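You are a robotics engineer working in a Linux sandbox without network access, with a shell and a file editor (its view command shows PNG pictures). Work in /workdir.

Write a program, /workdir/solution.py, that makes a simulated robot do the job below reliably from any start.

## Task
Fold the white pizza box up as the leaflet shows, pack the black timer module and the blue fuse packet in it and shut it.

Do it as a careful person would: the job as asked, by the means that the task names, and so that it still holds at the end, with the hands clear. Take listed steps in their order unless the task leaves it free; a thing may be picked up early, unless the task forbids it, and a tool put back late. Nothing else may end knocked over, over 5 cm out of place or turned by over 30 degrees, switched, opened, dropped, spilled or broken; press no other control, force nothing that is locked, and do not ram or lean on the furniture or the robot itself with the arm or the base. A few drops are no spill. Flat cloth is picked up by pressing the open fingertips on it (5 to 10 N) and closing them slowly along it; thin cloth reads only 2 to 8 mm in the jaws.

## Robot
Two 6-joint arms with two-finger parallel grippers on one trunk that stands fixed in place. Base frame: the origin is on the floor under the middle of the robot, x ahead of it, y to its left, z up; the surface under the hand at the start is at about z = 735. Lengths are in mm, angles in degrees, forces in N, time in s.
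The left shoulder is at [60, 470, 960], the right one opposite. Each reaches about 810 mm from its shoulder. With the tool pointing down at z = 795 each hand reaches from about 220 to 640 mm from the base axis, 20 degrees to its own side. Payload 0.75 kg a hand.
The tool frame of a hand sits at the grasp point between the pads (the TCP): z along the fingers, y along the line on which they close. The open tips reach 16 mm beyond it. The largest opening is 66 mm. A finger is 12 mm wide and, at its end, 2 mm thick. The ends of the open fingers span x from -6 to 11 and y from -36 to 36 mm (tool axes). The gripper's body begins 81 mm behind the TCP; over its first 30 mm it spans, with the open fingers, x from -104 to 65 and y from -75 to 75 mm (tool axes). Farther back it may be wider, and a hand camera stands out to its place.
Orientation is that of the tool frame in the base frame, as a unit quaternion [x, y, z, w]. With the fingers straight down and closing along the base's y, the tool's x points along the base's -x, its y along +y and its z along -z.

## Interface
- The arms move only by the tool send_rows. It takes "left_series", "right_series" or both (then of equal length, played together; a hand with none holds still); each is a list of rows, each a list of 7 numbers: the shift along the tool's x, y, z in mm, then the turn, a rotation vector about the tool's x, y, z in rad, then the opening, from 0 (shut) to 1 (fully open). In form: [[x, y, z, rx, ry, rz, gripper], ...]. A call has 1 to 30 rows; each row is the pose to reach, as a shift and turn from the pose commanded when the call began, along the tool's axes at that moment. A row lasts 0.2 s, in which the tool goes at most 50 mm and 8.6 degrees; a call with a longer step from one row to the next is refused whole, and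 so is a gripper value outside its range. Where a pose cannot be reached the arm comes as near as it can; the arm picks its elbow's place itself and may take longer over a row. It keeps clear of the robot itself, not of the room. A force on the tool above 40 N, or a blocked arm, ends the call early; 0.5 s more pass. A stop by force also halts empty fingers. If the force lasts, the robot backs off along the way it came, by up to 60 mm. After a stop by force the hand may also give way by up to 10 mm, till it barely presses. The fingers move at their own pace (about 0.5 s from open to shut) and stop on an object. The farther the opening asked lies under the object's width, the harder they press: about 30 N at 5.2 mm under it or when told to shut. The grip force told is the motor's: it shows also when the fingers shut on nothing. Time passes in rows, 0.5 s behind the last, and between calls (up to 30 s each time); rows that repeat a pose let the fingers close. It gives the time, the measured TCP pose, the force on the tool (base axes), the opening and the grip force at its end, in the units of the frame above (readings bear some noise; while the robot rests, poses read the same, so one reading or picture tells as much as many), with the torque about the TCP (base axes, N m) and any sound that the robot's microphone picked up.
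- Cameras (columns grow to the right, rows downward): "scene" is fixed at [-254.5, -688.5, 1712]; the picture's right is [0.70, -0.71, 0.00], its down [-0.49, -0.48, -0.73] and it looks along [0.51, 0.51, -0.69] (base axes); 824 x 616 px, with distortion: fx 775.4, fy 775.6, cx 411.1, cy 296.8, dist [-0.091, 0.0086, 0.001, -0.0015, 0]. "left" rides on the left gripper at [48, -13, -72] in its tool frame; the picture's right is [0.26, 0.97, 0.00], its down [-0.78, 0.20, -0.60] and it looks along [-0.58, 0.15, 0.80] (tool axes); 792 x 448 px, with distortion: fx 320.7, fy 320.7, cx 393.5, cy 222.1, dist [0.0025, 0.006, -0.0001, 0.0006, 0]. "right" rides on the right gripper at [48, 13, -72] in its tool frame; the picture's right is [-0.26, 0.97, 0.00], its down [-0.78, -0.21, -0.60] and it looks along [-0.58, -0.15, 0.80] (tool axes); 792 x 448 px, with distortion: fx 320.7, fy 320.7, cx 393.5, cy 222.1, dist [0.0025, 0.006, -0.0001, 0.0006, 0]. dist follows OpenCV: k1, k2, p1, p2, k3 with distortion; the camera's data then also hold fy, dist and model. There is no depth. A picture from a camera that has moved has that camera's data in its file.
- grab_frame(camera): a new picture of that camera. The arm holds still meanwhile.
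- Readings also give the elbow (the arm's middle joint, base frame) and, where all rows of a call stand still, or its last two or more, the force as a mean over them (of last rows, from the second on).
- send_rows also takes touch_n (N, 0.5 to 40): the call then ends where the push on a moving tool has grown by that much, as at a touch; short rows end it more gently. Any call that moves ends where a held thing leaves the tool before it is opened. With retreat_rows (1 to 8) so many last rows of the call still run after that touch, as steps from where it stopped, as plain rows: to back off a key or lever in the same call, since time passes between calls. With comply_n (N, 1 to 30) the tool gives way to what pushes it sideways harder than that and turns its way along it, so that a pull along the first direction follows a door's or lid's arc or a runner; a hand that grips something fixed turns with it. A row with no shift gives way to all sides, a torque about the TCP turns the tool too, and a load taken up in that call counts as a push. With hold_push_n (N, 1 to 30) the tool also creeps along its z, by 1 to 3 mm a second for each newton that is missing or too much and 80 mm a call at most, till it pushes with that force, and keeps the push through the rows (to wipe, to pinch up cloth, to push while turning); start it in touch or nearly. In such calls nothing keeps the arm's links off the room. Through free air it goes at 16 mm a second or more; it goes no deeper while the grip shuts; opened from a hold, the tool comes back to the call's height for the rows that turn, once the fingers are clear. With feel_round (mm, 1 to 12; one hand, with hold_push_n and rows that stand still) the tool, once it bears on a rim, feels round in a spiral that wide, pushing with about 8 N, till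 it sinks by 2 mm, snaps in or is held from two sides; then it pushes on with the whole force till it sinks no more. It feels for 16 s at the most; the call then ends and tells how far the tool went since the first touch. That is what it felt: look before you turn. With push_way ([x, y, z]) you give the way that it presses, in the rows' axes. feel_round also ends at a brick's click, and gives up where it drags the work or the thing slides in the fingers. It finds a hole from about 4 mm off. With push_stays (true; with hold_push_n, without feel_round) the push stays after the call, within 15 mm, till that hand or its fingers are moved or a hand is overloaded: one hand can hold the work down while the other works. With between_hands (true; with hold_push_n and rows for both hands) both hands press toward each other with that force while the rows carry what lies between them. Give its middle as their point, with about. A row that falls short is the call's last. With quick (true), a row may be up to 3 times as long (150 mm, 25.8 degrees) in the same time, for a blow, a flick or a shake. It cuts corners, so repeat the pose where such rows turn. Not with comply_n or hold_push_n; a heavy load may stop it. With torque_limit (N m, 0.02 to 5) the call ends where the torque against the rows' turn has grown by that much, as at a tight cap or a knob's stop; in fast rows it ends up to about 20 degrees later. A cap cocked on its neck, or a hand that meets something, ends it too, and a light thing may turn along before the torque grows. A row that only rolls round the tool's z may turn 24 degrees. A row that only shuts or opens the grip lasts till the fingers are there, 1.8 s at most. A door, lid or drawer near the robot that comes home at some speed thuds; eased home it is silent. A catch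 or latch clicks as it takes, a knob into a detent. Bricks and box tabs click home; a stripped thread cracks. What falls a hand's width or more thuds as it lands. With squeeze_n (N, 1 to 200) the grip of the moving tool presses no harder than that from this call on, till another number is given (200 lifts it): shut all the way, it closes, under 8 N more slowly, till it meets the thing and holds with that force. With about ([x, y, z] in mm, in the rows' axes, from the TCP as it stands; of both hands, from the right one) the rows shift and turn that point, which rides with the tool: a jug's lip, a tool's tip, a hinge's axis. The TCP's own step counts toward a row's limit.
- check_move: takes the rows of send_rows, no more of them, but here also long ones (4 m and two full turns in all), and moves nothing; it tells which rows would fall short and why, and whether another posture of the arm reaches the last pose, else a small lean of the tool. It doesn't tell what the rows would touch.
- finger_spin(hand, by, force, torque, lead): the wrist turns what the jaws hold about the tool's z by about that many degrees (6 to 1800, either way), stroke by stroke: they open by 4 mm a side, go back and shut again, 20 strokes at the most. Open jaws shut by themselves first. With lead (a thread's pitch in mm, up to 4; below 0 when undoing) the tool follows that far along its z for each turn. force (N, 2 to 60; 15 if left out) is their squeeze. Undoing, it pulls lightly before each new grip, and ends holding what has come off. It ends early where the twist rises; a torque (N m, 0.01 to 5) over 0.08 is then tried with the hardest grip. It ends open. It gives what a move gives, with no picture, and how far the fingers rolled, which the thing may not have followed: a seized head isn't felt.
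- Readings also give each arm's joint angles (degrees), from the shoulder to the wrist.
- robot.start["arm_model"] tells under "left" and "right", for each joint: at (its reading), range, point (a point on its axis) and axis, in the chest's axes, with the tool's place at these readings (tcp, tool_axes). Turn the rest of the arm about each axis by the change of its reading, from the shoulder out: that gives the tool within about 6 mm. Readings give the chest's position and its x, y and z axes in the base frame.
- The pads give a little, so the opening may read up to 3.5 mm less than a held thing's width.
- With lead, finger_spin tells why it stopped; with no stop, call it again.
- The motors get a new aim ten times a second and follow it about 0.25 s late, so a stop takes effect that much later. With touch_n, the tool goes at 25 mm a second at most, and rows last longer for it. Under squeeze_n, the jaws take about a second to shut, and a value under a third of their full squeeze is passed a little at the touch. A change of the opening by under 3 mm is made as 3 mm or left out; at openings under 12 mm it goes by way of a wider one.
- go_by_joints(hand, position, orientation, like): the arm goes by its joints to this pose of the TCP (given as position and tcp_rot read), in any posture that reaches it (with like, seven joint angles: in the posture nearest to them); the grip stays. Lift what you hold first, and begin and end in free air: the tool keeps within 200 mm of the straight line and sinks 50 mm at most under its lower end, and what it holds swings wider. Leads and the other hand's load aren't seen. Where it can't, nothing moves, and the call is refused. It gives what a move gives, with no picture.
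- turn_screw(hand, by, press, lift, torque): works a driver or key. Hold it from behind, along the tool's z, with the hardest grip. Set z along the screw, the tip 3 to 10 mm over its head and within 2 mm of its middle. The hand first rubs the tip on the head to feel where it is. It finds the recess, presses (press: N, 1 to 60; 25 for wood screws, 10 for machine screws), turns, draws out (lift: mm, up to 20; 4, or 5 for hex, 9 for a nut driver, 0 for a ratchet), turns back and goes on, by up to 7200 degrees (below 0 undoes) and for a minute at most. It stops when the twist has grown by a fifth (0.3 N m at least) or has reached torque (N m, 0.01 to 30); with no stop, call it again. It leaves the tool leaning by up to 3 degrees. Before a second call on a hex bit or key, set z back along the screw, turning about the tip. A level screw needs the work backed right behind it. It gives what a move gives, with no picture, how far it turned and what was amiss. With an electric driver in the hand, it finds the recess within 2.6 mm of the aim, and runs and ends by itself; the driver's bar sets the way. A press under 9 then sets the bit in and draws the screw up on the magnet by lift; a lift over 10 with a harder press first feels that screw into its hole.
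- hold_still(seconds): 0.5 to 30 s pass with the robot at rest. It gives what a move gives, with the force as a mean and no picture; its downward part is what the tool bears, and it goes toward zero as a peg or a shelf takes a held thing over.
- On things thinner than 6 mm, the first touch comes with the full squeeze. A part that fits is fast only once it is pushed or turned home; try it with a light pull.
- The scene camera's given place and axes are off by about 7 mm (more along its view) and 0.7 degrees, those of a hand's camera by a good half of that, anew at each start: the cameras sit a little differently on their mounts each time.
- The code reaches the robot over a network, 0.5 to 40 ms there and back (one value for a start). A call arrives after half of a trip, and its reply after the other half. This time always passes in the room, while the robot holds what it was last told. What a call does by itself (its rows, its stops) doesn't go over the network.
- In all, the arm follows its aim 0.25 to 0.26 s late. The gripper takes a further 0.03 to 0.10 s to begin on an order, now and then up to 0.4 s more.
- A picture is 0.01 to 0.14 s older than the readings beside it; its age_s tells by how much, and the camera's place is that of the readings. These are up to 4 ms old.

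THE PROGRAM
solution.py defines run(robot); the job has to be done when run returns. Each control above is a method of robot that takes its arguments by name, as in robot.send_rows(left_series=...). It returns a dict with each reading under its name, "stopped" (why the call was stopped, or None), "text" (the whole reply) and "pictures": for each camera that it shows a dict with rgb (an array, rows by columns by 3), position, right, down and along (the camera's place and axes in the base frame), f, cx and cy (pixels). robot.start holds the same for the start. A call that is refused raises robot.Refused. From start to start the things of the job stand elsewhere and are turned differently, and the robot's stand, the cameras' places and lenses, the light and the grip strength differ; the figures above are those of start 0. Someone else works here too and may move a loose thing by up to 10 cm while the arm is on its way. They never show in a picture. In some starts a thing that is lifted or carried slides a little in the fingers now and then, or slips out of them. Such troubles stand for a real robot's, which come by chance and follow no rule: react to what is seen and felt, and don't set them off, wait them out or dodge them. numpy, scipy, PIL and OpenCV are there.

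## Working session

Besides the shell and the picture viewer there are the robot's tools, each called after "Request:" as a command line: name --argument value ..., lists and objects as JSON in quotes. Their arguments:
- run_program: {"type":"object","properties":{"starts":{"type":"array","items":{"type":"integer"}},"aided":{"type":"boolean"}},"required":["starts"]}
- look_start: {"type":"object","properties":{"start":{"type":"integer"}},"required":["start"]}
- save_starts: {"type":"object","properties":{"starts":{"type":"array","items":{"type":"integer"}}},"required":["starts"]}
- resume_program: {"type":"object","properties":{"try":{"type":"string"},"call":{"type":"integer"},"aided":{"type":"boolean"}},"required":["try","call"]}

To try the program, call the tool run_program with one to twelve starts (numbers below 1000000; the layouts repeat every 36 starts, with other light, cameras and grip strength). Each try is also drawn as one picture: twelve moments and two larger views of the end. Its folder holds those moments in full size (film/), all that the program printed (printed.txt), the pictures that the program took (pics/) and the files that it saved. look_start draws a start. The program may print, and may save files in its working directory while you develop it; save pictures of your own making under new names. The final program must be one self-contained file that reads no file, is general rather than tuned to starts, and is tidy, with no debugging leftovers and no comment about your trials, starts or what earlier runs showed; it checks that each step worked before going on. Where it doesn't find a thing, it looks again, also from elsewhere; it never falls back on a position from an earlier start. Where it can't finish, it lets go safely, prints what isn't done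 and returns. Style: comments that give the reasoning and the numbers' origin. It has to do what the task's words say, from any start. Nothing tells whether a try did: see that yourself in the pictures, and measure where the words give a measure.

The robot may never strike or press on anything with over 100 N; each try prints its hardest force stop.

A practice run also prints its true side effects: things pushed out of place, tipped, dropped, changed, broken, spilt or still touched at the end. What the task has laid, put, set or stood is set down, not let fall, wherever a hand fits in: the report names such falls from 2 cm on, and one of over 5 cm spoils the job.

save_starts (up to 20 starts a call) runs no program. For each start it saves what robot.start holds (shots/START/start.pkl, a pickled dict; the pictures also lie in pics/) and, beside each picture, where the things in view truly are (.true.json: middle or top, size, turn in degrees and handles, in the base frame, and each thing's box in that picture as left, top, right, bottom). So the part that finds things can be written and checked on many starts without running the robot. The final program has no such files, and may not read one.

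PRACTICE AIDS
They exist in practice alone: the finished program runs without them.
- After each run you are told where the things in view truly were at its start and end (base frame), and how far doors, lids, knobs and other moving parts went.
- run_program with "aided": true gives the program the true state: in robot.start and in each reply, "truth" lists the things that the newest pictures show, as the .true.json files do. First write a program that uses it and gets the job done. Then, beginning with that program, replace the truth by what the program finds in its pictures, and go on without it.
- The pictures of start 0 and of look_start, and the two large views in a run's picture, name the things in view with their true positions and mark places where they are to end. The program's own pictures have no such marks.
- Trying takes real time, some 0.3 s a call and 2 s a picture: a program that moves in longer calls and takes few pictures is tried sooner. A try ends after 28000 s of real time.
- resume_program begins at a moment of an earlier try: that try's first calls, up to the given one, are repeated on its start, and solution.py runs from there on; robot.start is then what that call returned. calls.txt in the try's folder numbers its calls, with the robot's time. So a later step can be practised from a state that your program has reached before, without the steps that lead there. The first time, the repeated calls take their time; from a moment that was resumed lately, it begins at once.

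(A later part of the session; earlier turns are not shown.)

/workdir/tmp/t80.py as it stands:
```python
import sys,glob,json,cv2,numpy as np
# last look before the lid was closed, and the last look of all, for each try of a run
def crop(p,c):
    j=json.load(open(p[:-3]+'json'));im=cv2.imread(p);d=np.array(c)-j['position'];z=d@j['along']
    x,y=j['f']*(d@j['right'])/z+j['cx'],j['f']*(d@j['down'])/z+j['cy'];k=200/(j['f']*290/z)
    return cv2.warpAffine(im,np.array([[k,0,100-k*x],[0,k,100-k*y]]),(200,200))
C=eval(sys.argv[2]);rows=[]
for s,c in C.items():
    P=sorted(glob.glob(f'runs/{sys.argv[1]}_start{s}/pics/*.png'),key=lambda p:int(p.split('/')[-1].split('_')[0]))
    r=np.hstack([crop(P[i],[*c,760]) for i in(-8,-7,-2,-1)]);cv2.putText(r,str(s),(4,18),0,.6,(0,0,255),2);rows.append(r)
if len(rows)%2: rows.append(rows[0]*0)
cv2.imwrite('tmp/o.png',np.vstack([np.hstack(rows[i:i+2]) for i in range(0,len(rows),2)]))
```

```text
truly, at the end (base frame, mm): white pizza box inside top [386.0, -35.0, 738.0], turned 0.0 degrees; white pizza box wall top middle [387.0, -95.0, 780.0], turned to 88.0 degrees (shut 90.0, open 0.0); white pizza box front wall middle [387.0, -99.0, 758.0], turned to 89.3 degrees (shut 90.0, open 0.0); white pizza box inner wall middle [387.0, -92.0, 759.0], turned to 91.1 degrees (shut 90.0, open 0.0); white pizza box lid flap middle [387.0, -87.0, 756.0], turned to 83.5 degrees (shut 90.0, open 0.0); white pizza box lid middle [386.0, -30.0, 776.0], turned to 96.0 degrees (shut 90.0, open 0.0); white pizza box left lid wing middle [300.0, -32.0, 760.0], turned to 91.0 degrees (shut 90.0, open 0.0); white pizza box left side middle [295.0, -37.0, 758.0], turned to 90.8 degrees (shut 90.0, open 0.0); white pizza box right lid wing middle [471.0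, -31.0, 760.0], turned to 98.6 degrees (shut 90.0, open 0.0); white pizza box right side middle [478.0, -36.0, 758.0], turned to 89.8 degrees (shut 90.0, open 0.0); white pizza box back wall middle [386.0, 26.0, 758.0], turned to 87.3 degrees (shut 90.0, open 0.0); small goods board middle [451.0, -257.0, 739.0], turned -48.0 degrees; yellow towel middle [659.0, -387.0, 759.0], its own corners [[677.0, -303.0, 738.0], [733.0, -393.0, 740.0], [691.0, -537.0, 748.0], [682.0, -322.0, 775.0]], 24% lying open
truly, parts that move: white pizza box left front ear turns from 90 (shut) to 0 (open) degrees: -0 at the start, -14.5 to 146.3 on the way, 89.6 at the end; white pizza box left side turns from 90 (shut) to 0 (open) degrees: 0 at the start, 0 to 141.2 on the way, 90.8 at the end; white pizza box inner wall turns from 90 (shut) to 0 (open) degrees: 0 at the start, 0 to 109.7 on the way, 91.1 at the end; white pizza box left back ear turns from 90 (shut) to 0 (open) degrees: 0 at the start, -14.5 to 153.4 on the way, 89.5 at the end; white pizza box front wall turns from 90 (shut) to 0 (open) degrees: -0 at the start, -3.1 to 91.7 on the way, 89.3 at the end; white pizza box wall top turns from 90 (shut) to 0 (open) degrees: -0 at the start, -0.1 to 97.1 on the way, 88 at the end; white pizza box back wall turns from 90 (shut) to 0 (open) degrees: -0 at the start, -2 to 90.6 on the way, 87.3 at the end; white pizza box left lid wing turns from 90 (shut) to 0 (open) degrees: 0 at the start, 0 to 156.3 on the way, 91 at the end
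Next: lift side-
Next: lift side-
Next: lift side+
Next: fold side-
Next: fold side+
Next: ear front ear+
Next: ear front ear-
Next: ear back ear-
Next: ear back ear+
Next: tip front
Next: roll front
Next: roll front
Next: roll front
Next: tip flap
Next: fold flap
That went wrong: row 5 (row 5: the arm would meet the robot's body; short by 7.0 mm and 1.0 degrees)
Next: fold flap
Next: tip wing-
Next: tip wing+
Next: fold wing+
Next: fold wing-
Next: raise back
Next: pack timer module
Next: pack fuse packet
Next: shut lid
The box is folded, packed and shut.

start 241: the program ran to its end; ended at 1514 s after 682 calls; force stops 0; side effects: none; picture: runs/070_start241/film.png
truly, at the start (base frame, mm): white pizza box middle [427.0, 66.0, 736.0], turned 5.0 degrees; black timer module middle [414.0, -325.0, 752.0], turned 161.0 degrees; white pizza box inside top [427.0, 67.0, 738.0], turned 5.0 degrees; blue fuse packet middle [440.0, -249.0, 752.0], turned 161.0 degrees; white pizza box left side middle [314.0, 56.0, 736.0], turned to 0.0 degrees (shut 90.0, open 0.0); white pizza box left front ear middle [321.0, -29.0, 736.0], turned to -0.0 degrees (shut 90.0, open 0.0); white pizza box front wall middle [434.0, -17.0, 736.0], turned to -0.0 degrees (shut 90.0, open 0.0); white pizza box left back ear middle [308.0, 139.0, 736.0], turned to 0.0 degrees (shut 90.0, open 0.0); white pizza box wall top middle [436.0, -42.0, 736.0], turned to -0.0 degrees (shut 90.0, open 0.0); white pizza box back wall middle [420.0, 149.0, 736.0], turned to -0.0 degrees (shut 90.0, open 0.0); white pizza box inner wall middle [438.0, -66.0, 736.0], turned to 0.0 degrees (shut 90.0, open 0.0); white pizza box left lid wing middle [311.0, 221.0, 736.0],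 turned to 0.0 degrees (shut 90.0, open 0.0); white pizza box right side middle [540.0, 75.0, 736.0], turned to 0.0 degrees (shut 90.0, open 0.0); white pizza box lid middle [414.0, 226.0, 736.0], turned to -0.0 degrees (shut 90.0, open 0.0); white pizza box right front ear middle [547.0, -10.0, 736.0], turned to -0.0 degrees (shut 90.0, open 0.0); white pizza box right back ear middle [533.0, 157.0, 736.0], turned to 0.0 degrees (shut 90.0, open 0.0)
truly, at the end (base frame, mm): white pizza box inside top [368.0, -32.0, 738.0], turned 0.0 degrees; white pizza box wall top middle [368.0, -92.0, 780.0], turned to 82.2 degrees (shut 90.0, open 0.0); white pizza box inner wall middle [368.0, -89.0, 759.0], turned to 96.7 degrees (shut 90.0, open 0.0); white pizza box front wall middle [368.0, -96.0, 758.0], turned to 89.4 degrees (shut 90.0, open 0.0); white pizza box lid middle [368.0, -27.0, 776.0], turned to 96.0 degrees (shut 90.0, open 0.0); white pizza box lid flap middle [368.0, -84.0, 756.0], turned to 83.5 degrees (shut 90.0, open 0.0); white pizza box left lid wing middle [283.0, -28.0, 760.0], turned to 95.4 degrees (shut 90.0, open 0.0); white pizza box left side middle [277.0, -33.0, 758.0], turned to 91.1 degrees (shut 90.0, open 0.0); white pizza box right lid wing middle [454.0, -29.0, 760.0], turned to 95.9 degrees (shut 90.0, open 0.0); white pizza box right side middle [459.0, -35.0, 758.0], turned to 91.8 degrees (shut 90.0, open 0.0); white pizza box back wall middle [369.0, 29.0, 758.0], turned to 87.3 degrees (shut 90.0, open 0.0); small goods board middle [429.0, -282.0, 739.0], turned 161.0 degrees; box leaflet middle [763.0, -82.0, 868.0], turned -77.0 degrees
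truly, parts that move: white pizza box left side turns from 90 (shut) to 0 (open) degrees: 0 at the start, 0 to 138.4 on the way, 91.1 at the end; white pizza box left front ear turns from 90 (shut) to 0 (open) degrees: -0 at the start, -9.3 to 145.6 on the way, 89.6 at the end; white pizza box front wall turns from 90 (shut) to 0 (open) degrees: -0 at the start, -2.4 to 91.9 on the way, 89.4 at the end; white pizza box left back ear turns from 90 (shut) to 0 (open) degrees: 0 at the start, -9.3 to 153.2 on the way, 89.4 at the end; white pizza box wall top turns from 90 (shut) to 0 (open) degrees: -0 at the start, -0.1 to 82.5 on the way, 82.2 at the end; white pizza box back wall turns from 90 (shut) to 0 (open) degrees: -0 at the start, -5.4 to 90.6 on the way, 87.3 at the end; white pizza box inner wall turns from 90 (shut) to 0 (open) degrees: 0 at the start, 0 to 120.9 on the way, 96.7 at the end; white pizza box left lid wing turns from 90 (shut) to 0 (open) degrees: 0 at the start, -0.1 to 162.7 on the way, 95.4 at the end
Next: lift side-
Next: lift side+
Next: fold side-
Next: fold side+
Next: ear front ear+
Next: ear front ear-
Next: ear back ear-
Next: ear back ear+
Next: tip front
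Next: roll front
Next: tip flap
Next: fold flap
Next: tip wing-
Next: tip wing+
Next: fold wing+
Next: fold wing-
Next: ear back ear+
Next: raise back
Next: pack timer module
Next: pack fuse packet
That went wrong: the fuse packet is no longer where it was
Next: pack fuse packet
Next: shut lid
The box is folded, packed and shut.

start 244: the program ran to its end; ended at 1344 s after 599 calls; force stops 0; side effects: none; picture: runs/070_start244/film.png
truly, at the start (base frame, mm): white pizza box middle [387.0, 120.0, 736.0], turned 168.0 degrees; black timer module middle [369.0, -216.0, 752.0], turned 6.0 degrees; white pizza box inside top [387.0, 118.0, 738.0], turned 168.0 degrees; blue fuse packet middle [378.0, -296.0, 752.0], turned 6.0 degrees; white pizza box lid flap middle [339.0, -110.0, 736.0], turned to 0.0 degrees (shut 90.0, open 0.0); white pizza box lid middle [354.0, -38.0, 736.0], turned to -0.0 degrees (shut 90.0, open 0.0); white pizza box back wall middle [370.0, 38.0, 736.0], turned to -0.0 degrees (shut 90.0, open 0.0); white pizza box right side middle [277.0, 143.0, 736.0], turned to 0.0 degrees (shut 90.0, open 0.0); small goods board middle [374.0, -261.0, 739.0], turned 6.0 degrees; white pizza box right back ear middle [260.0, 62.0, 736.0], turned to 0.0 degrees (shut 90.0, open 0.0); white pizza box right lid wing middle [253.0, -19.0, 736.0], turned to 0.0 degrees (shut 90.0, open 0.0); white pizza box left lid wing middle [454.0, -62.0, 736.0], turned to 0.0 degrees (shut 90.0, open 0.0); white pizza box front wall middle [405.0, 201.0, 736.0], turned to -0.0 degrees (shut 90.0, open 0.0); white pizza box right front ear middle [295.0, 227.0, 736.0], turned to -0.0 degrees (shut 90.0, open 0.0); white pizza box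 wall top middle [410.0, 226.0, 736.0], turned to -0.0 degrees (shut 90.0, open 0.0); white pizza box left side middle [498.0, 96.0, 736.0], turned to 0.0 degrees (shut 90.0, open 0.0)
truly, at the end (base frame, mm): white pizza box middle [392.0, -40.0, 736.0], turned 26.0 degrees; white pizza box inside top [391.0, -39.0, 738.0], turned 26.0 degrees; white pizza box wall top middle [418.0, -93.0, 780.0], turned to 82.0 degrees (shut 90.0, open 0.0); white pizza box left front ear middle [360.0, -121.0, 758.0], turned to 89.6 degrees (shut 90.0, open 0.0); white pizza box left lid wing middle [314.0, -73.0, 761.0], turned to 98.1 degrees (shut 90.0, open 0.0); white pizza box lid middle [389.0, -34.0, 777.0], turned to 95.2 degrees (shut 90.0, open 0.0); white pizza box left side middle [310.0, -81.0, 758.0], turned to 90.1 degrees (shut 90.0, open 0.0); white pizza box inner wall middle [416.0, -89.0, 759.0], turned to 96.9 degrees (shut 90.0, open 0.0); white pizza box front wall middle [419.0, -95.0, 758.0], turned to 89.4 degrees (shut 90.0, open 0.0); white pizza box lid flap middle [414.0, -85.0, 757.0], turned to 84.3 degrees (shut 90.0, open 0.0); white pizza box left back ear middle [306.0, -17.0, 758.0], turned to 89.4 degrees (shut 90.0, open 0.0); white pizza box right front ear middle [476.0, -64.0, 758.0], turned to 89.5 degrees (shut 90.0, open 0.0); white pizza box back wall middle [364.0, 16.0, 758.0], turned to 87.3 degrees (shut 90.0, open 0.0); small goods board middle [374.0, -261.0, 739.0], turned 6.0 degrees; white pizza box right lid wing middle [466.0, 2.0, 761.0], turned to 97.2 degrees (shut 90.0, open 0.0); white pizza box right side middle [474.0, 1.0, 758.0], turned to 89.8 degrees (shut 90.0, open 0.0)
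truly, parts that move: white pizza box lid flap turns from 90 (shut) to 0 (open) degrees: 0 at the start, 0 to 112.6 on the way, 84.3 at the end; white pizza box lid turns from 90 (shut) to 0 (open) degrees: -0 at the start, -0.1 to 95.2 on the way, 95.2 at the end; white pizza box back wall turns from 90 (shut) to 0 (open) degrees: -0 at the start, -3 to 90.6 on the way, 87.3 at the end; white pizza box right side turns from 90 (shut) to 0 (open) degrees: 0 at the start, 0 to 140.9 on the way, 89.8 at the end; white pizza box right back ear turns from 90 (shut) to 0 (open) degrees: 0 at the start, -14.1 to 151.9 on the way, 89.3 at the end; white pizza box right lid wing turns from 90 (shut) to 0 (open) degrees: 0 at the start, 0 to 165.1 on the way, 97.2 at the end; white pizza box left lid wing turns from 90 (shut) to 0 (open) degrees: 0 at the start, 0 to 168.2 on the way, 98.1 at the end; white pizza box front wall turns from 90 (shut) to 0 (open) degrees: -0 at the start, -1.4 to 91.3 on the way, 89.4 at the end
Next: lift side+
Next: lift side-
Next: fold side+
Next: fold side-
Next: ear front ear-
Next: ear front ear+
Next: ear back ear+
Next: ear back ear-
Next: tip front
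Next: roll front
Next: tip flap
Next: fold flap
Next: tip wing+
Next: tip wing-
Next: fold wing-
Next: fold wing+
Next: raise back
Next: pack timer module
Next: pack fuse packet
Next: shut lid
The box is folded, packed and shut.

start 247: the program ran to its end; ended at 1336 s after 589 calls; force stops 0; side effects: none; picture: runs/070_start247/film.png
truly, at the start (base frame, mm): white pizza box middle [384.0, 119.0, 736.0], turned -26.0 degrees; black timer module middle [339.0, -286.0, 752.0], turned -175.0 degrees; white pizza box inside top [385.0, 121.0, 738.0], turned -26.0 degrees; blue fuse packet middle [333.0, -206.0, 752.0], turned -175.0 degrees; white pizza box front wall middle [348.0, 45.0, 736.0], turned to -0.0 degrees (shut 90.0, open 0.0); white pizza box wall top middle [337.0, 22.0, 736.0], turned to -0.0 degrees (shut 90.0, open 0.0); white pizza box left side middle [282.0, 169.0, 736.0], turned to 0.0 degrees (shut 90.0, open 0.0); white pizza box left front ear middle [245.0, 92.0, 736.0], turned to -0.0 degrees (shut 90.0, open 0.0); white pizza box inner wall middle [326.0, 0.0, 736.0], turned to 0.0 degrees (shut 90.0, open 0.0); white pizza box back wall middle [421.0, 194.0, 736.0], turned to -0.0 degrees (shut 90.0, open 0.0); white pizza box right side middle [486.0, 70.0, 736.0], turned to 0.0 degrees (shut 90.0, open 0.0); white pizza box right front ear middle [448.0, -7.0, 736.0], turned to -0.0 degrees (shut 90.0, open 0.0); white pizza box left back ear middle [319.0, 243.0, 736.0], turned to 0.0 degrees (shut 90.0, open 0.0); small goods board middle [335.0, -241.0, 739.0], turned -175.0 degrees; white pizza box right back ear middle [522.0, 144.0, 736.0], turned to 0.0 degrees (shut 90.0, open 0.0); white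 pizza box lid middle [455.0, 264.0, 736.0], turned to -0.0 degrees (shut 90.0, open 0.0)
truly, at the end (base frame, mm): white pizza box inside top [369.0, -35.0, 738.0], turned 0.0 degrees; white pizza box wall top middle [369.0, -95.0, 780.0], turned to 82.9 degrees (shut 90.0, open 0.0); white pizza box front wall middle [369.0, -99.0, 758.0], turned to 89.4 degrees (shut 90.0, open 0.0); white pizza box inner wall middle [369.0, -91.0, 759.0], turned to 96.1 degrees (shut 90.0, open 0.0); white pizza box lid flap middle [369.0, -87.0, 756.0], turned to 83.5 degrees (shut 90.0, open 0.0); white pizza box lid middle [369.0, -30.0, 776.0], turned to 96.0 degrees (shut 90.0, open 0.0); white pizza box left lid wing middle [284.0, -31.0, 760.0], turned to 98.2 degrees (shut 90.0, open 0.0); white pizza box left side middle [277.0, -37.0, 758.0], turned to 90.6 degrees (shut 90.0, open 0.0); white pizza box right lid wing middle [453.0, -31.0, 760.0], turned to 98.7 degrees (shut 90.0, open 0.0); white pizza box right side middle [460.0, -37.0, 758.0], turned to 89.7 degrees (shut 90.0, open 0.0); small goods board middle [335.0, -241.0, 739.0], turned -175.0 degrees; white pizza box back wall middle [369.0, 26.0, 758.0], turned to 87.3 degrees (shut 90.0, open 0.0); yellow towel middle [559.0, -387.0, 759.0], its own corners [[577.0, -303.0, 738.0], [633.0, -393.0, 740.0], [591.0, -537.0, 748.0], [582.0, -322.0, 775.0]], 24% lying open; box leaflet middle [711.0, 106.0, 868.0], turned -89.0 degrees
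truly, parts that move: white pizza box front wall turns from 90 (shut) to 0 (open) degrees: -0 at the start, -0.9 to 92 on the way, 89.4 at the end; white pizza box wall top turns from 90 (shut) to 0 (open) degrees: -0 at the start, -0.1 to 83.1 on the way, 82.9 at the end; white pizza box left side turns from 90 (shut) to 0 (open) degrees: 0 at the start, 0 to 138.3 on the way, 90.6 at the end; white pizza box left front ear turns from 90 (shut) to 0 (open) degrees: -0 at the start, -9.1 to 146 on the way, 89.6 at the end; white pizza box inner wall turns from 90 (shut) to 0 (open) degrees: 0 at the start, 0 to 119.9 on the way, 96.1 at the end; white pizza box back wall turns from 90 (shut) to 0 (open) degrees: -0 at the start, -3.9 to 90.6 on the way, 87.3 at the end; white pizza box right side turns from 90 (shut) to 0 (open) degrees: 0 at the start, 0 to 139 on the way, 89.7 at the end; white pizza box right front ear turns from 90 (shut) to 0 (open) degrees: -0 at the start, -9.6 to 145.4 on the way, 89.5 at the end
Next: lift side-
Next: lift side+
Next: fold side-
Next: fold side+
Next: ear front ear+
Next: ear front ear-
Next: ear back ear-
Next: ear back ear+
Next: tip front
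Next: roll front
Next: tip flap
Next: fold flap
Next: tip wing-
Next: tip wing+
Next: fold wing+
Next: fold wing-
Next: raise back
Next: pack timer module
Next: pack fuse packet
Next: shut lid
The box is folded, packed and shut.

start 250: the program ran to its end; ended at 1390 s after 592 calls; force stops 0; side effects: none; picture: runs/070_start250/film.png
truly, at the start (base frame, mm): white pizza box middle [447.0, 37.0, 736.0], turned -2.0 degrees; black timer module middle [436.0, -314.0, 752.0], turned -176.0 degrees; white pizza box inside top [447.0, 39.0, 738.0], turned -2.0 degrees; blue fuse packet middle [431.0, -235.0, 752.0], turned -176.0 degrees; white pizza box left back ear middle [337.0, 124.0, 736.0], turned to 0.0 degrees (shut 90.0, open 0.0); white pizza box left side middle [334.0, 41.0, 736.0], turned to 0.0 degrees (shut 90.0, open 0.0); small goods board middle [433.0, -270.0, 739.0], turned -176.0 degrees; white pizza box back wall middle [450.0, 120.0, 736.0], turned to -0.0 degrees (shut 90.0, open 0.0); white pizza box left lid wing middle [350.0, 205.0, 736.0], turned to 0.0 degrees (shut 90.0, open 0.0); white pizza box left front ear middle [331.0, -44.0, 736.0], turned to -0.0 degrees (shut 90.0, open 0.0); white pizza box lid middle [453.0, 198.0, 736.0], turned to -0.0 degrees (shut 90.0, open 0.0); white pizza box front wall middle [444.0, -46.0, 736.0], turned to -0.0 degrees (shut 90.0, open 0.0); white pizza box wall top middle [443.0, -71.0, 736.0], turned to -0.0 degrees (shut 90.0, open 0.0); white pizza box inner wall middle [442.0, -95.0, 736.0], turned to 0.0 degrees (shut 90.0, open 0.0); white pizza box lid flap middle [455.0, 272.0, 736.0], turned to 0.0 degrees (shut 90.0, open 0.0); white pizza box right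 back ear middle [563.0, 116.0, 736.0], turned to 0.0 degrees (shut 90.0, open 0.0)
truly, at the end (base frame, mm): white pizza box middle [403.0, -79.0, 736.0], turned -10.0 degrees; white pizza box inside top [404.0, -77.0, 738.0], turned -10.0 degrees; white pizza box wall top middle [393.0, -136.0, 780.0], turned to 90.0 degrees (shut 90.0, open 0.0); white pizza box lid middle [405.0, -72.0, 776.0], turned to 95.9 degrees (shut 90.0, open 0.0); white pizza box inner wall middle [394.0, -132.0, 758.0], turned to 89.0 degrees (shut 90.0, open 0.0); white pizza box front wall middle [393.0, -140.0, 758.0], turned to 89.3 degrees (shut 90.0, open 0.0); white pizza box lid flap middle [395.0, -128.0, 756.0], turned to 83.6 degrees (shut 90.0, open 0.0); white pizza box left lid wing middle [320.0, -59.0, 760.0], turned to 95.5 degrees (shut 90.0, open 0.0); white pizza box left side middle [313.0, -63.0, 758.0], turned to 89.7 degrees (shut 90.0, open 0.0); white pizza box left back ear middle [347.0, -10.0, 758.0], turned to 89.5 degrees (shut 90.0, open 0.0); white pizza box back wall middle [414.0, -17.0, 758.0], turned to 87.3 degrees (shut 90.0, open 0.0); white pizza box right lid wing middle [489.0, -88.0, 760.0], turned to 92.1 degrees (shut 90.0, open 0.0); white pizza box right side middle [494.0, -94.0, 758.0], turned to 89.7 degrees (shut 90.0, open 0.0); small goods board middle [433.0, -270.0, 739.0], turned -176.0 degrees
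truly, parts that move: white pizza box left back ear turns from 90 (shut) to 0 (open) degrees: 0 at the start, -18.6 to 152.7 on the way, 89.5 at the end; white pizza box left side turns from 90 (shut) to 0 (open) degrees: 0 at the start, 0 to 142.5 on the way, 89.7 at the end; white pizza box back wall turns from 90 (shut) to 0 (open) degrees: -0 at the start, -2.8 to 90.6 on the way, 87.3 at the end; white pizza box left lid wing turns from 90 (shut) to 0 (open) degrees: 0 at the start, 0 to 162 on the way, 95.5 at the end; white pizza box left front ear turns from 90 (shut) to 0 (open) degrees: -0 at the start, -18.7 to 146.4 on the way, 89.5 at the end; white pizza box lid turns from 90 (shut) to 0 (open) degrees: -0 at the start, -0.4 to 95.9 on the way, 95.9 at the end; white pizza box front wall turns from 90 (shut) to 0 (open) degrees: -0 at the start, -4.5 to 91 on the way, 89.3 at the end; white pizza box wall top turns from 90 (shut) to 0 (open) degrees: -0 at the start, -0.1 to 96.5 on the way, 90 at the end
Next: lift side-
Next: lift side+
Next: fold side-
Next: fold side+
Next: ear front ear+
Next: ear front ear-
Next: ear back ear-
Next: ear back ear+
Next: tip front
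Next: roll front
Next: roll front
Next: tip flap
Next: fold flap
Next: tip wing-
Next: tip wing+
Next: fold wing+
Next: fold wing-
Next: raise back
Next: pack timer module
Next: pack fuse packet
Next: shut lid
The box is folded, packed and shut.
```

```bash
cd /workdir && python3 tmp/t80.py 070 "{217:(358,-42),220:(333,-82),223:(388,-37),226:(377,115),229:(363,-62),232:(366,-38),235:(379,-39),238:(386,-35),241:(368,-32),244:(392,-40),247:(369,-35),250:(403,-79)}"; cat runs/070_start226/calls.txt | cut -c1-150; ls runs/070_start226/pics
```

```text
1 0.8 s go_by_joints
2 1.5 s go_by_joints
3 4.7 s send_rows
4 4.7 s grab_frame
5 7.5 s send_rows
6 7.5 s grab_frame
7 16.6 s send_rows
8 18.6 s send_rows
9 18.6 s grab_frame
10 22.4 s send_rows
11 22.4 s grab_frame
12 30.7 s send_rows
13 33.8 s send_rows
14 33.8 s grab_frame
15 37.1 s send_rows
16 37.1 s grab_frame
17 40.3 s send_rows
18 40.4 s grab_frame
19 43.8 s send_rows
20 43.8 s grab_frame
21 46.4 s send_rows
22 46.4 s grab_frame
23 49.0 s send_rows
24 49.0 s grab_frame
25 51.6 s send_rows
26 51.6 s grab_frame
27 58.4 s send_rows
000_left.json
000_left.png
000_right.json
000_right.png
000_scene.json
000_scene.png
004_scene.json
004_scene.png
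006_left.json
006_left.png
010_left.json
010_left.png
013_left.json
013_left.png
017_left.json
017_left.png
020_left.json
020_left.png
022_left.json
022_left.png
025_left.json
025_left.png
027_left.json
027_left.png
030_left.json
030_left.png
032_left.json
032_left.png
```

```bash
cd /workdir && cat src/d_vision.py src/e_room.py
```

```text
# ---------------------------------------------------------------- seeing the box
class View:
    """A picture, with the camera's position p and axes R (right, down, along)."""

    def __init__(self, picture, p=None, R=None):
        self.picture, self.rgb = picture, np.float32(picture['rgb'])
        self.p = np.array(picture['position'], float) if p is None else p
        self.R = np.column_stack([picture[axis] for axis in ('right', 'down', 'along')]) if R is None else R
        grey = cv2.GaussianBlur(self.rgb.mean(2), (0, 0), .6)
        self.white = max(np.percentile(grey, 98), 150)
        # Logarithms, so that an edge counts the same in shadow. Brown cut edges are darkest in blue.
        self.bright, self.blue = np.log(grey + 8), np.log(cv2.GaussianBlur(self.rgb[..., 2], (0, 0), .6) + 8)
        # The robot is black and, unlike a cut edge or a slot, broad.
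        robot = cv2.morphologyEx(np.uint8(grey < .3 * self.white), cv2.MORPH_OPEN, np.ones((9, 9), np.uint8))
        self.clear = 1 - cv2.dilate(robot, np.ones((11, 11), np.uint8))

    def move(self, change):
        self.p, self.R = self.p + change[:3], rmat(change[3:]) @ self.R

    def project(self, points):
        x, y, depth = np.moveaxis((points - self.p) @ self.R, -1, 0)
        x, y = (np.clip(c / np.maximum(depth, 1), -1.6, 1.6) for c in (x, y))
        (k1, k2, p1, p2, k3), r2, lens = self.picture['dist'], x * x + y * y, self.picture
        radial = 1 + r2 * (k1 + r2 * (k2 + r2 * k3))
        return np.stack([lens['f'] * (x * radial + 2 * p1 * x * y + p2 * (r2 + 2 * x * x)) + lens['cx'],
                         lens['fy'] * (y * radial + 2 * p2 * x * y + p1 * (r2 + 2 * y * y)) + lens['cy']], -1)

    def sees(self, pixels):
        return sample(self.clear, pixels, 0, 'constant') > 0


def sample(image, pixels, order=1, mode='nearest'):
    return map_coordinates(image, [pixels[..., 1], pixels[..., 0]], order=order, mode=mode)


def outline_points():
    """Points 6 mm apart along all outlines: panel, (u, v, 0), outward direction, and the panel whose
    crease runs there (-1 on a cut edge)."""
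    found = []
    for i, ring in [*enumerate(panel[3] for panel in PANELS.values()), *((0, slot) for slot in SLOTS)]:
        joined = [j for j in range(len(NAMES)) if i == PARENT[j] or j == PARENT[i]] if ring not in SLOTS else []
        for a, b in zip(np.array(ring), np.roll(ring, -1, 0)):
            out, count = unit(np.array([b[1] - a[1], a[0] - b[0]])), int(norm(b - a) / 6)
            for point in (a + (b - a) * (k + .5) / count for k in range(count)):
                crease = max((max(i, j) for j in joined if covers(NAMES[j], point + out)), default=-1)
                found.append((i, *point, 0, *out, 0, crease))
    found = np.array(found)
    return found[:, 0].astype(int), found[:, 1:4], found[:, 4:7], found[:, 7].astype(int)


EDGE_PANEL, EDGE_POINT, EDGE_OUT, EDGE_CREASE = outline_points()
CORNER = np.array([-140, -160])    # (u, v) of the first cell of the 1 mm masks of the panels
MASKS = np.array([cv2.fillPoly(np.zeros((420, 281), np.uint8), [np.int32(np.round(panel[3] - CORNER))], 1)
                  for panel in PANELS.values()], bool)


def card_on_ray(eye, points, R, t):
    """For every panel and point: how far behind the point the line of sight meets that panel (nan: nowhere)."""
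    eyes, rays = np.einsum('pi,pij->pj', eye - t, R), unit(points - eye) @ R
    far = -eyes[:, 2:] / np.where(np.abs(rays[..., 2]) < 1e-6, 1e-6, rays[..., 2])
    cell = np.clip(eyes[:, None, :2] + far[..., None] * rays[..., :2] - CORNER + .5, 0, [280, 419]).astype(int)
    met = MASKS[np.arange(len(R))[:, None], cell[..., 1], cell[..., 0]]
    return np.where(met, far - norm(points - eye, axis=1), np.nan)


class Edges:
    """The edges that a view should show of a box, and how the picture answers across each of them.

    A face that looks up is lit, so its border is a step from bright to darker. Of a steep panel the
    cut edge itself is seen, as a dark line.
    """

    def __init__(self, view, box, reach, panels=None):
        pick = np.arange(len(EDGE_PANEL)) if panels is None else np.flatnonzero(panels[EDGE_PANEL])
        (R, t), panel, crease = box.frames(), EDGE_PANEL[pick], EDGE_CREASE[pick]
        middle = t[panel] + np.einsum('nij,nj->ni', R[panel], EDGE_POINT[pick])
        out, inner, eye = np.einsum('nij,nj->ni', R[panel], EDGE_OUT[pick]), R[panel, :, 2], unit(view.p - middle)
        facing, cut = (eye * inner).sum(1), (eye * out).sum(1)
        face = inner * np.sign(facing)[:, None]
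        step = (face[:, 2] > .45) & (np.abs(facing) > .3)
        # Creases are rounded, so their outer edge lies short of the corner.
        points = middle + CARD / 2 * np.where(crease[:, None] >= 0, .7 * (face + out), face * step[:, None])
        ridge = (facing < -.55) & (face[:, 2] > .8) & (np.array([box.angle[name] for name in NAMES])[crease] > 60)
        other = np.arange(len(NAMES))[:, None] != panel
        ahead, beyond = (np.where(other, card_on_ray(view.p, points + out * d, R, t), np.nan) for d in (-1, 3.5))
        pixel, scale = view.project(points), view.picture['f'] / norm(view.p - points, axis=1)
        along = view.project(points + np.cross(inner, out)) - pixel
        good = view.sees(pixel) & (norm(along, axis=1) > .4 * scale) & ~(ahead < -3).any(0) & ~(beyond < -5).any(0)
        good &= np.where(crease >= 0, ridge, np.where(step, np.isnan(beyond).all(0) | (cut > .6), cut > .4))
        self.view, self.panel, self.points = view, panel[good], points[good]
        self.pixel, along, step = pixel[good], along[good], step[good]
        across = unit(along[:, ::-1] * [1, -1])
        across *= np.sign(((view.project(self.points + out[good]) - self.pixel) * across).sum(1))[:, None]
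        # Pixels that an edge moves across itself for each mm that its point moves along x, y and z.
        self.gain = np.column_stack([((view.project(self.points + d) - self.pixel) * across).sum(1) for d in (X, Y, Z)])
        self.offsets = np.arange(-reach, reach + .1, .5)
        line = self.pixel[:, None] + across[:, None] * self.offsets[:, None]
        half = np.where(step, 1.1, cut[good] * scale[good] * CARD / 2 + 1.3)[:, None, None] * across[:, None]

        def profile(image, rows, side):
            """Averaged over 6 mm of edge, about the pitch of the flutes that show in a cut."""
            return sum(sample(image, (line + side * half + along[:, None] * d)[rows]) for d in (-2.2, 0, 2.2)) / 3
        contrast = np.zeros(line.shape[:2])
        contrast[step] = profile(view.bright, step, -1) - profile(view.bright, step, 1)
        before, centre, after = (profile(view.blue, ~step, side) for side in (-1, 0, 1))
        contrast[~step] = .7 * np.minimum(before, after) + .15 * (before + after) - centre
        self.answer = np.maximum(contrast, 0) / (np.abs(contrast) + .2) * view.sees(line)

    def peaks(self):
        """Strength and exact offset of the local maxima of the answers."""
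        a, b, c = self.answer[:, :-2], self.answer[:, 1:-1], self.answer[:, 2:]
        strength = np.where((b > a) & (b >= c), np.maximum(b - .2, 0), 0)
        return strength, self.offsets[1:-1] + np.clip(.25 * (c - a) / np.maximum(2 * b - a - c, 1e-6), -.25, .25)

    def confirmed(self):
        """Which edges the picture shows within about a pixel of where they should be."""
        strength, offset = self.peaks()
        return ((strength > .12) & (np.abs(offset) < 1.3)).any(1)

    def by_box(self, box):
        """Pixels that each edge moves per mm or degree of x, y, yaw and each crease."""
        R, t = box.frames()
        axes, hinges = np.einsum('pij,pj->pi', R, AXIS), t + np.einsum('pij,pj->pi', R, CREASE)
        axes[0] = Z
        swing = np.radians(np.cross(axes[:, None], self.points - hinges[:, None]))
        return np.column_stack([self.gain[:, :2], ((swing * self.gain).sum(2) * CARRIES[:, self.panel]).T])

    def by_camera(self):
        return -np.column_stack([self.gain, np.radians(np.cross(self.points - self.view.p, self.gain))])


def fit_edges(edges, slopes, prior, spread, widths):
    """The change of parameters that lays the edges on nearby peaks, looked for in narrowing windows,
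    and its information matrix. `prior` and `spread` are what is expected of that change."""
    strength, offset = (np.vstack(part) for part in zip(*(e.peaks() for e in edges)))
    change, pull = np.zeros(len(prior)), np.diag(1 / np.square(spread))
    for width in np.repeat(widths, 3):
        weight = strength * np.exp(-.5 * ((offset - (slopes @ change)[:, None]) / width) ** 2)
        total = weight.sum(1) + 1e-9
        trust = slopes.T * total / (total + .1) / max(width, 1) ** 2
        information = trust @ slopes + pull
        change = np.linalg.solve(information, trust @ ((weight * offset).sum(1) / total) + pull @ prior)
    return change, information


def search_place(views, box, shift, turn, blur, panels=None):
    """The best place for the box on a grid of shifts and turns, forgiving `blur` pixels."""
    edges = [Edges(view, box, 1.2 * shift + 3 * turn, panels) for view in views]
    answer = maximum_filter1d(np.vstack([e.answer for e in edges]), int(4 * blur) + 1, axis=1)
    slopes = np.vstack([e.by_box(box)[:, :3] for e in edges])
    shifts = np.arange(-(shift // (1.5 * blur)), shift // (1.5 * blur) + 1) * 1.5 * blur
    grid = np.array(list(product(shifts, shifts, np.linspace(-turn, turn, 2 * int(turn / blur * 1.5) + 1))))
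    scores = np.zeros(len(grid))
    for slope, row in zip(slopes, answer):
        scores += np.interp(grid @ slope, edges[0].offsets, row, 0, 0)
    return box.but(place=box.place + grid[scores.argmax()])


def merit(views, box, panels=None, reach=1.):
    """Edges that are within `reach` pixels of where the box has them count for it, missing ones against it."""
    return sum(np.clip(Edges(view, box, reach, panels).answer.max(1) * 5 - 1.2, -1, 1).sum() for view in views)


def search_angles(views, box, name, choices, price=.03, reach=1.):
    """The box with each of several sets of angles, those first that the pictures show best.
    Each degree of change has its price in merit."""
    def score(angles):
        change = sum(abs(angle - box.angle[crease]) for crease, angle in angles.items())
        return merit(views, box.but(angles), CARRIES[NAMES.index(name)], reach) - price * change
    return [box.but(angles) for angles in sorted(choices, key=score, reverse=True)]


def search_crease(views, box, name, price):
    angles = np.arange(-10, 93, 2) if name in ('front', 'back', 'lid') else np.arange(-12, 125, 3)
    return search_angles(views, box, name, [{name: a} for a in angles], price)[0]


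def refine(views, box, spread, widths, place_spread=(20, 20, 10), sway=np.zeros((0, 6))):
    """Fit place and creases together. `spread` tells how far each crease may be from where it is,
    and the rows of `sway` how far the cameras may be shifted and turned."""
    box, spread = box.but(box.locked()), {**spread, **dict.fromkeys(box.locked(), .01)}
    expected = np.array([*box.place, *(box.angle[name] for name in NAMES[1:]), *[0] * len(sway)])
    state, spread = expected.copy(), [*place_spread, *(spread.get(name, 1.5) for name in NAMES[1:]), *[1] * len(sway)]
    for window in (widths, (1, .7)):
        edges = [Edges(view, box, 2 * widths[0] + 2) for view in views]
        slopes = np.vstack([np.hstack([e.by_box(box), e.by_camera() @ sway.T]) for e in edges])
        change = fit_edges(edges, slopes, expected - state, spread, window)[0]
        state += change
        box = Box(state[:3], zip(NAMES[1:], state[3:]))
        for view in views:
            view.move(change[len(NAMES) + 2:] @ sway)
    return box


def refine_close(view, box, loose, fingertip):
    """The same for a close view. In a cramped posture the hand may be tipped by a degree about its fingertips."""
    tips = [[*np.radians(np.cross(axis, view.p - fingertip)), *axis] for axis in (.6 * X, .6 * Y)]
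    return refine([view], box, dict.fromkeys(loose, 4), (9, 6, 4, 2.5), (2, 2, 1), np.array([[*Z, 0, 0, 0], *tips]))


def agreement(views, box):
    """For each panel, how many of its edge points the views confirm and how many they should."""
    edges = [Edges(view, box, 2) for view in views]
    panel, confirmed = np.concatenate([e.panel for e in edges]), np.concatenate([e.confirmed() for e in edges])
    return np.bincount(panel, confirmed, len(NAMES)), np.bincount(panel, minlength=len(NAMES))


def locate_camera(view, box, doubt):
    """Move a view's camera, which may be off by `doubt` mm at the box, till the box fits the picture.
    Returns the information matrix of its shift and turn."""
    found = search_place([view], box, doubt, doubt / 9, 1 + doubt / 20)
    view.p, view.R = box.origin + box.R @ found.R.T @ (view.p - found.origin), box.R @ found.R.T @ view.R
    for widths in ((3 + doubt / 12, 4, 3), (3, 2, 1.4), (1, .7)):
        edges = Edges(view, box, 2 * widths[0] + 2)
        change, information = fit_edges([edges], edges.by_camera(), np.zeros(6), [30] * 3 + [5] * 3, widths)
        view.move(change)
    return information


def fit_front(views, box):
    """The front wall's three creases have to be looked for together: latched, or sprung back part way."""
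    curls = ((0, 0), (30, 8), (54, 8), (54, 32), (54, 48), (42, 62))
    loose = [dict(zip(ROLLED, (front, *curl))) for curl in curls for front in range(0, 70, 2)]
    boxes = [box.but(ROLLED), *search_angles(views, box, 'front', loose, reach=1.5)[:4]]
    return max((refine(views, b, dict.fromkeys(ROLLED, 10), (3, 2)) for b in boxes), key=lambda b: merit(views, b))


def fit_lid(views, box):
    """Likewise the back wall and the lid, which show few edges of their own once the wings stand up."""
    loose = [{'back': back, 'lid': lid} for back in range(4, 53, 8) for lid in np.arange(-4, 70, 2.5)]
    boxes = [refine(views, b, {'back': 5, 'lid': 5}, (4, 3, 2)) for b in search_angles(views, box, 'back', loose, reach=2.5)[:5]]
    boxes = [box.but(SHUT), *(search_crease(views, b, 'flap', .1) for b in boxes)]
    return max((refine(views, b, dict.fromkeys(SHUT, 3), (3, 2)) for b in boxes), key=lambda b: merit(views, b))


def fit_creases(views, box, names):
    """Look for these creases over their whole range, and for any other whose panel is not where it was."""
    for price in (.03, .4):
        if 'top' in names or 'front' in names and box.rolled:
            box, names = fit_front(views, box), set(names) - set(ROLLED)
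        if 'back' in names and box.total('wing-', 'wing+') > 140:
            box, names = fit_lid(views, box), set(names) - set(SHUT)
        for name in sorted(set(names) - set(box.locked()), key=NAMES.index):
            box = search_crease(views, box, name, price)
        box = refine(views, box, {**dict.fromkeys(NAMES, 2.5), **dict.fromkeys(names, 6)}, (2.5, 1.6))
        confirmed, expected = agreement(views, box)
        names = {NAMES[j] for i in np.flatnonzero((expected >= 6) & (confirmed < .5 * expected)) for j in family(i)[:-1]}
< truncated lines 250-365 >
... distances[cell[..., 0], cell[..., 1]]

    def card_room(self, points):
        """How far points of the card keep from other things and from the robot."""
        return np.minimum(self.look_up(self.to_any, points), points[..., 0] - TRUNK_X).min(-1)

    def hand_room(self, centres, radii):
        """The same for the balls of a hand, which may pass over the board and its goods (26 mm high)."""
        low = np.maximum(self.look_up(self.to_any, centres), centres[..., 2] - TABLE - 26)
        return (np.minimum(np.minimum(low, self.look_up(self.to_tall, centres) + 15), trunk_room(centres)) - radii).min(-1)


def trunk_room(points):
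    """Distance from the trunk, less the 14 mm that the robot's own check keeps from it and the 6 mm
    by which a pressing hand is commanded beyond its place."""
    return np.hypot(np.maximum(points[..., 0] - TRUNK_X, 0), np.maximum(points[..., 2] - TRUNK_Z, 0)) - 20


def detail(image):
    """What is left of a picture in cells of 1 mm without its broad shading."""
    return cv2.GaussianBlur(np.float32(image), (0, 0), 1.5) - cv2.GaussianBlur(np.float32(image), (0, 0), 6)


class Good:
    """A block to be packed. Seen from above it shows a `pattern` in the `measure` of red, green and blue.
    Only what shows at all of its `levels` counts, which takes its sides out of a slanting view."""
    NEARBY = np.stack(np.meshgrid(*[np.arange(-190., 191)] * 2, indexing='ij'), -1)
    CHEQUER = .02 * (-1) ** NEARBY.sum(-1)    # laid over a picture, it keeps faint likenesses from scoring

    def __init__(self, name, size, squeeze, levels, measure, pattern):
        self.name, self.size, self.squeeze = name, np.array(size, float), squeeze
        self.levels, self.measure, self.pattern = levels, measure, detail(pattern)
        self.foot = self.yaw = None

    def corners(self):
        return self.foot + np.array(list(product((-.5, .5), (-.5, .5), (0,)))) * self.size @ Rz(self.yaw).T

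    def match(self, view, near, floor, yaws):
        """The best correlation with the pattern on one floor, and the foot and the yaw that give it."""
        colour = np.array([from_above(view, floor + level, near + self.NEARBY)[0] for level in self.levels])
        measure, found = detail(self.measure(*np.moveaxis(colour + 8, -1, 0)).min(0)), []
        for yaw in yaws:
            cells = self.NEARBY @ Rz(yaw)[:2, :2].T
            turned = cv2.remap(measure, np.float32(cells[..., ::-1] + 190), None, cv2.INTER_LINEAR) + self.CHEQUER
            _, score, _, corner = cv2.minMaxLoc(cv2.matchTemplate(np.float32(turned), self.pattern, cv2.TM_CCOEFF_NORMED))
            i, j = np.add(corner[::-1], np.array(self.pattern.shape) // 2)
            found.append((score, *(near + cells[i, j]), TABLE + floor, yaw))
        return max(found)

    def find(self, view, near, box):
        """It lies on the box's floor, on the 9 mm board if there is green around it, or on the table.
        One that has slipped from the fingers may also lie on a wall, where it looks larger.
        The goods correlate to about 0.85, other things to 0.6 at the most."""
        score, *foot, yaw = max(self.match(view, near[:2], floor, range(0, 360, 8)) for floor in (5, WALL))
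        red, green, blue = np.moveaxis(from_above(view, 9, foot[:2] + Rz(np.arange(0, 360, 5))[None, :, :2, 0] * 42)[0], -1, 0)
        beyond = (np.abs(box.local(foot)[:2]) - [90, 60]).max()
        floor = CARD if beyond < 0 else 9. * (np.mean(green * green > 1.15 * red * blue) > .15)
        yaws = yaw + np.add.outer(range(0, 360, 90), range(-6, 7, 2)).ravel()    # the label is nearly square
        score, *foot, yaw = max(self.match(view, near[:2], h, yaws) for h in (floor, WALL)[:1 + (abs(beyond) < 45)])
        if score > .65:
            self.foot, self.yaw = np.array(foot), wrap(yaw)
        return score > .65

    def unmoved(self, view):
        """From close by the fingers hide part of it, so a weaker likeness will do."""
        score, *foot, _ = self.match(view, self.foot[:2], self.foot[2] - TABLE, self.yaw + np.arange(-8, 9, 4))
        return score > .5 and norm(foot - self.foot) < 9


def goods():
    """The timer's top is glossy and may look grey, so it is known by its label and its digits, as measured in
    close pictures. The fuse packet is blue all round; it is a light carton, to be held softly."""
    face = np.zeros((65, 39))
    face[34:63, 7:33], face[8:25, 14:26] = 1, .55
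    return [Good('timer module', (66, 40, 17), 10, [17], lambda r, g, b: np.sqrt((r + g + b) / 300), face),
            Good('fuse packet', (50, 34, 16), 6, [0, 16], lambda r, g, b: np.clip(np.log(b * b / r / g) / 2, 0, .6),
                 np.pad(np.ones((51, 35)), 8))]


# ---------------------------------------------------------------- looking
def outward(arm, point):
    return unit((point - SHOULDER[arm.hand]) * [1, 1, 0])


def parked(arm):
    return Pose(np.array([300, -370 * SIGN[arm.hand], TABLE + 250]), frame(-Z, Y), TIP, OPEN)


def viewing(arm, target, R, distance):
    """The pose that shows a target in the strip of the picture that the fingers leave free."""
    place, axes = MOUNT[arm.hand]
    return Pose(target - distance * R @ axes @ unit(np.array([0, -.4, 1])), R, place, OPEN)


def reachable(arm, pose, margin=5):
    balls = pose.balls()
    return (joint_room(arm.hand, pose.p[None], pose.R[None]) > margin
            and (np.minimum(trunk_room(balls) + 16, balls[:, 2] - TABLE - 50) - balls[:, 3]).min() > 30)


def posts(arm):
    """Poses high over the arm's own half of the table from which to look at the box."""
    s = -SIGN[arm.hand]
    for x, y, h, tilt, roll in product((240, 300, 360, 420), (130, 200, 280), (210, 270, 330), (0, 15, 30), range(-80, 81, 20)):
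        point = np.array([x, s * y, TABLE + h])
        out = outward(arm, point)
        pose = Pose(point, leaning(out, tilt, np.cross(Z, out)) @ Rz(roll), TIP, OPEN)
        if reachable(arm, pose) and (pose.balls() @ [0, s, 0, -1]).min() > 35:
            yield pose


class Eyes:
    """Keeps track of the box."""
    # Errors to expect in Arm.cal, from the robot's description.
    CAL_SPREAD = np.repeat([2.5, 4, .4, 5, .6], [6, 3, 3, 3, 2])

    def __init__(self, bot):
        self.bot, self.box, self.room, self.alarmed = bot, Box(), None, False
        self.posts = {arm: list(posts(arm)) for arm in bot.arms}

    def view(self, camera):
        picture = self.bot.call('grab_frame', camera=camera)['pictures'][camera]
        return View(picture) if camera == 'scene' else View(picture, *getattr(self.bot, camera).camera())

    def aside(self, *arms):
        self.bot.travel({arm: parked(arm) for arm in arms}, 200)

    def lookouts(self, box, changed=(), rank=0):
        """The two lookouts, one for each hand, that show a box best, above all the creases that have changed."""
        points, weight = box.points()[::3], 1 + 3 * CARRIES[[NAMES.index(name) for name in changed]].any(0)[POINT_PANEL[::3]]
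        shown = []
        for arm in self.bot.arms:
            place, axes = MOUNT[arm.hand]
            rays = points - np.array([pose.p + pose.R @ place for pose in self.posts[arm]])[:, None]
            x, y, depth = np.moveaxis(rays @ np.array([pose.R @ axes for pose in self.posts[arm]]), -1, 0)
            # The open fingers leave a strip along the top of the picture and a band down its middle.
            free = (np.abs(x) < 1.1 * depth) & (np.abs(y) < .64 * depth) & ((y < -.27 * depth) | (np.abs(x) < .28 * depth))
            shown.append(free * np.minimum(-unit(rays)[..., 2], .85) ** 2 / np.maximum(depth, 300))
        firsts = np.argsort(-shown[0] @ weight)[rank * 25:][:25]
        worth = np.array([np.sqrt(shown[0][i] + shown[1]) @ weight for i in firsts])
        i, j = np.unravel_index(np.argsort(-worth, axis=None)[rank * 200], worth.shape)
        return {arm: self.posts[arm][k] for arm, k in zip(self.bot.arms, (firsts[i], j))}

    def calibration_poses(self, arm, count):
        """Views of the blank that differ from each other as much as the joints allow."""
        poses = []
        for v, tilt, side, roll, distance in product((-20, 110), (0, 20, 42), (-60, 0, 60), range(-150, 151, 30), (220, 330)):
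            target = self.box.at(0, v)
            out = outward(arm, target)
            pose = viewing(arm, target, leaning(Rz(side) @ out, tilt, np.cross(Z, out)) @ Rz(roll), distance)
            # The hand stays on the robot's side of the blank's far edge, where nothing can stand.
            near = pose.balls()[:, 0].max() < self.box.at(0, 50)[0] + 90
            if near and reachable(arm, pose, 10) and pose.point[2] > target[2] + distance * .7:
                poses.append(pose)
        q = np.array([arm.joints_for(pose) for pose in poses]) * [3, 2, 2, 1, 1.5, .6]
        chosen = [int(norm(q - q.mean(0), axis=1).argmin())]
        while len(chosen) < count:
            chosen.append(int(cdist(q, q[chosen]).min(1).argmax()))
        return [poses[i] for i in sorted(chosen, key=lambda i: q[i, 5])]

    def shot(self, arm, doubt, boxes):
        """Take a picture and measure where its camera is, relative to the blank. None if nothing fits."""
        view = self.view(arm.hand)
        p, R = view.p, view.R
        for box in boxes(view):
            for tip in (0 * X, 4 * X, -4 * X, 4 * Y, -4 * Y):
                view.p, view.R = box.at(0, 50) + rmat(tip) @ (p - box.at(0, 50)), rmat(tip) @ R
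                information = locate_camera(view, box, doubt)
                confirmed, expected = (n.sum() for n in agreement([view], box))
                if confirmed > max(50, .85 * expected):
                    # The arm itself repeats to about 0.3 mm and 0.1 degrees, however sharp the picture is.
                    doubts = np.linalg.inv(information) * .25 + np.diag(np.repeat([.3, .1], 3) ** 2)
                    self.box = box
                    return dict(arm=arm, q=arm.q, view=view, p=box.local(view.p), R=box.R.T @ view.R,
                                weight=np.linalg.cholesky(np.linalg.inv(doubts)).T)

    def fit_arms(self, shots):
        """Find the arms' errors and the blank's place that explain the shots. Returns each shot's misfit."""
        arms = [arm for arm in self.bot.arms if any(shot['arm'] is arm for shot in shots)]

        def misfits(x):
            box, cals, out = Box(x[:3]), dict(zip(arms, x[3:].reshape(-1, 17))), []
            for shot in shots:
                p, R = shot['arm'].camera(shot['q'], cals[shot['arm']])
                out += [*shot['weight'] @ [*(p - box.at(*shot['p'])), *rvec(R @ shot['R'].T @ box.R.T)]]
            return np.concatenate([out, (x[:3] - self.box.place) / [25, 25, 3], *(c / self.CAL_SPREAD for c in cals.values())])
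        fit = least_squares(misfits, np.concatenate([self.box.place, *(arm.cal for arm in arms)]), method='lm')
        self.box = Box(fit.x[:3])
        for arm, cal in zip(arms, fit.x[3:].reshape(-1, 17)):
            arm.cal = cal
            arm.goal = Pose(arm.point(), arm.tool()[1], TIP, arm.goal.width)
        return norm(fit.fun[:6 * len(shots)].reshape(-1, 6), axis=1)

    def calibrate(self):
        """Find the flat blank, calibrate both arms on it and map the table."""
        left, right = self.bot.arms
        for attempt in range(3):
            self.aside(left, right)
            guesses, shots = outline_matches(self.view('scene'), Box()), []
            self.box = guesses[0] if attempt != 1 else Box((420, 40, 0))
            for arm in (left, right):
                own = []
                for pose in [self.lookouts(self.box)[arm], *self.calibration_poses(arm, 9)]:
                    self.bot.travel({arm: pose}, 90)
                    shot = self.shot(arm, 70 if len(own) < 2 else 30,
                                     lambda view: [self.box] + ([] if shots + own else guesses + outline_matches(view, Box())))
                    if shot:
                        own.append(shot)
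                        self.fit_arms(own)
                self.aside(arm)
                shots += own
            # Shots that disagree mean that the blank was moved meanwhile.
            misfit = self.fit_arms(shots) if shots else []
            if all(sum(shot['arm'] is arm and m < 8 for shot, m in zip(shots, misfit)) >= 7 for arm in (left, right)):
                for shot in shots:
                    shot['view'].p, shot['view'].R = self.box.at(*shot['p']), self.box.R @ shot['R']
                self.room = Room([shot['view'] for shot in shots], self.box)
                return
        raise Trouble('the blank was not found')

    def lies_well(self):
        return lying_room(self.room, self.box, self.box.place[None])[0] > 4

    def headroom(self, result=()):
        """A height at which the fingertips pass over the box."""
        return max(*(box.points()[:, 2].max() - TABLE + 35 for box in (self.box, self.box.but(result))), 70)

    def glance(self, arm, loose=(), strict=False):
        """Check and sharpen the box's place with the camera of a hand that is already near it."""
        view = self.view(arm.hand)
        box = refine_close(view, self.box, loose, arm.point())
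        confirmed, expected = (n.sum() for n in agreement([view], box))
        if confirmed > .6 * expected:
            self.box = box
        if strict:
            # A second alarm in a row is ignored: the look from above has then found the box in place.
            self.alarmed = not self.alarmed and expected > 15 and confirmed < .45 * expected
            if self.alarmed:
                raise Trouble('the box is no longer where it was')

    def look(self, result, rank, turn):
        """Find the box again from above, after a step that should have brought its creases to `result`."""
        self.bot.travel(self.lookouts(self.box.but(result), result, rank), self.headroom(result))
        box = track([self.view(arm.hand) for arm in self.bot.arms], self.box.but(place=self.box.place + [0, 0, turn]), result)
        if box is None:
            raise Trouble('the box was not seen')
        self.box = box

    def search(self, good, targets):
        """Look for one of the goods with the right hand's camera, from above each target in turn."""
        arm, card = self.bot.right, self.box.standing()[None]
        for target in (np.array([*xy[:2], TABLE]) for xy in targets):
            out = outward(arm, target)
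            poses = (viewing(arm, target, leaning(out, tilt, np.cross(Z, out)) @ Rz(roll), distance)
                     for tilt, distance, roll in product((10, 25, 40), (260, 330), (0, 45, -45, 90, -90)))
            pose = next((x for x in poses if reachable(arm, x) and gaps(x.balls()[None], card)[0, 0] > 15), None)
            if pose:
                self.bot.travel({arm: pose}, self.headroom())
                if good.find(self.view('right'), target, self.box):
                    return
        raise Trouble(f'the {good.name} was not found')
```

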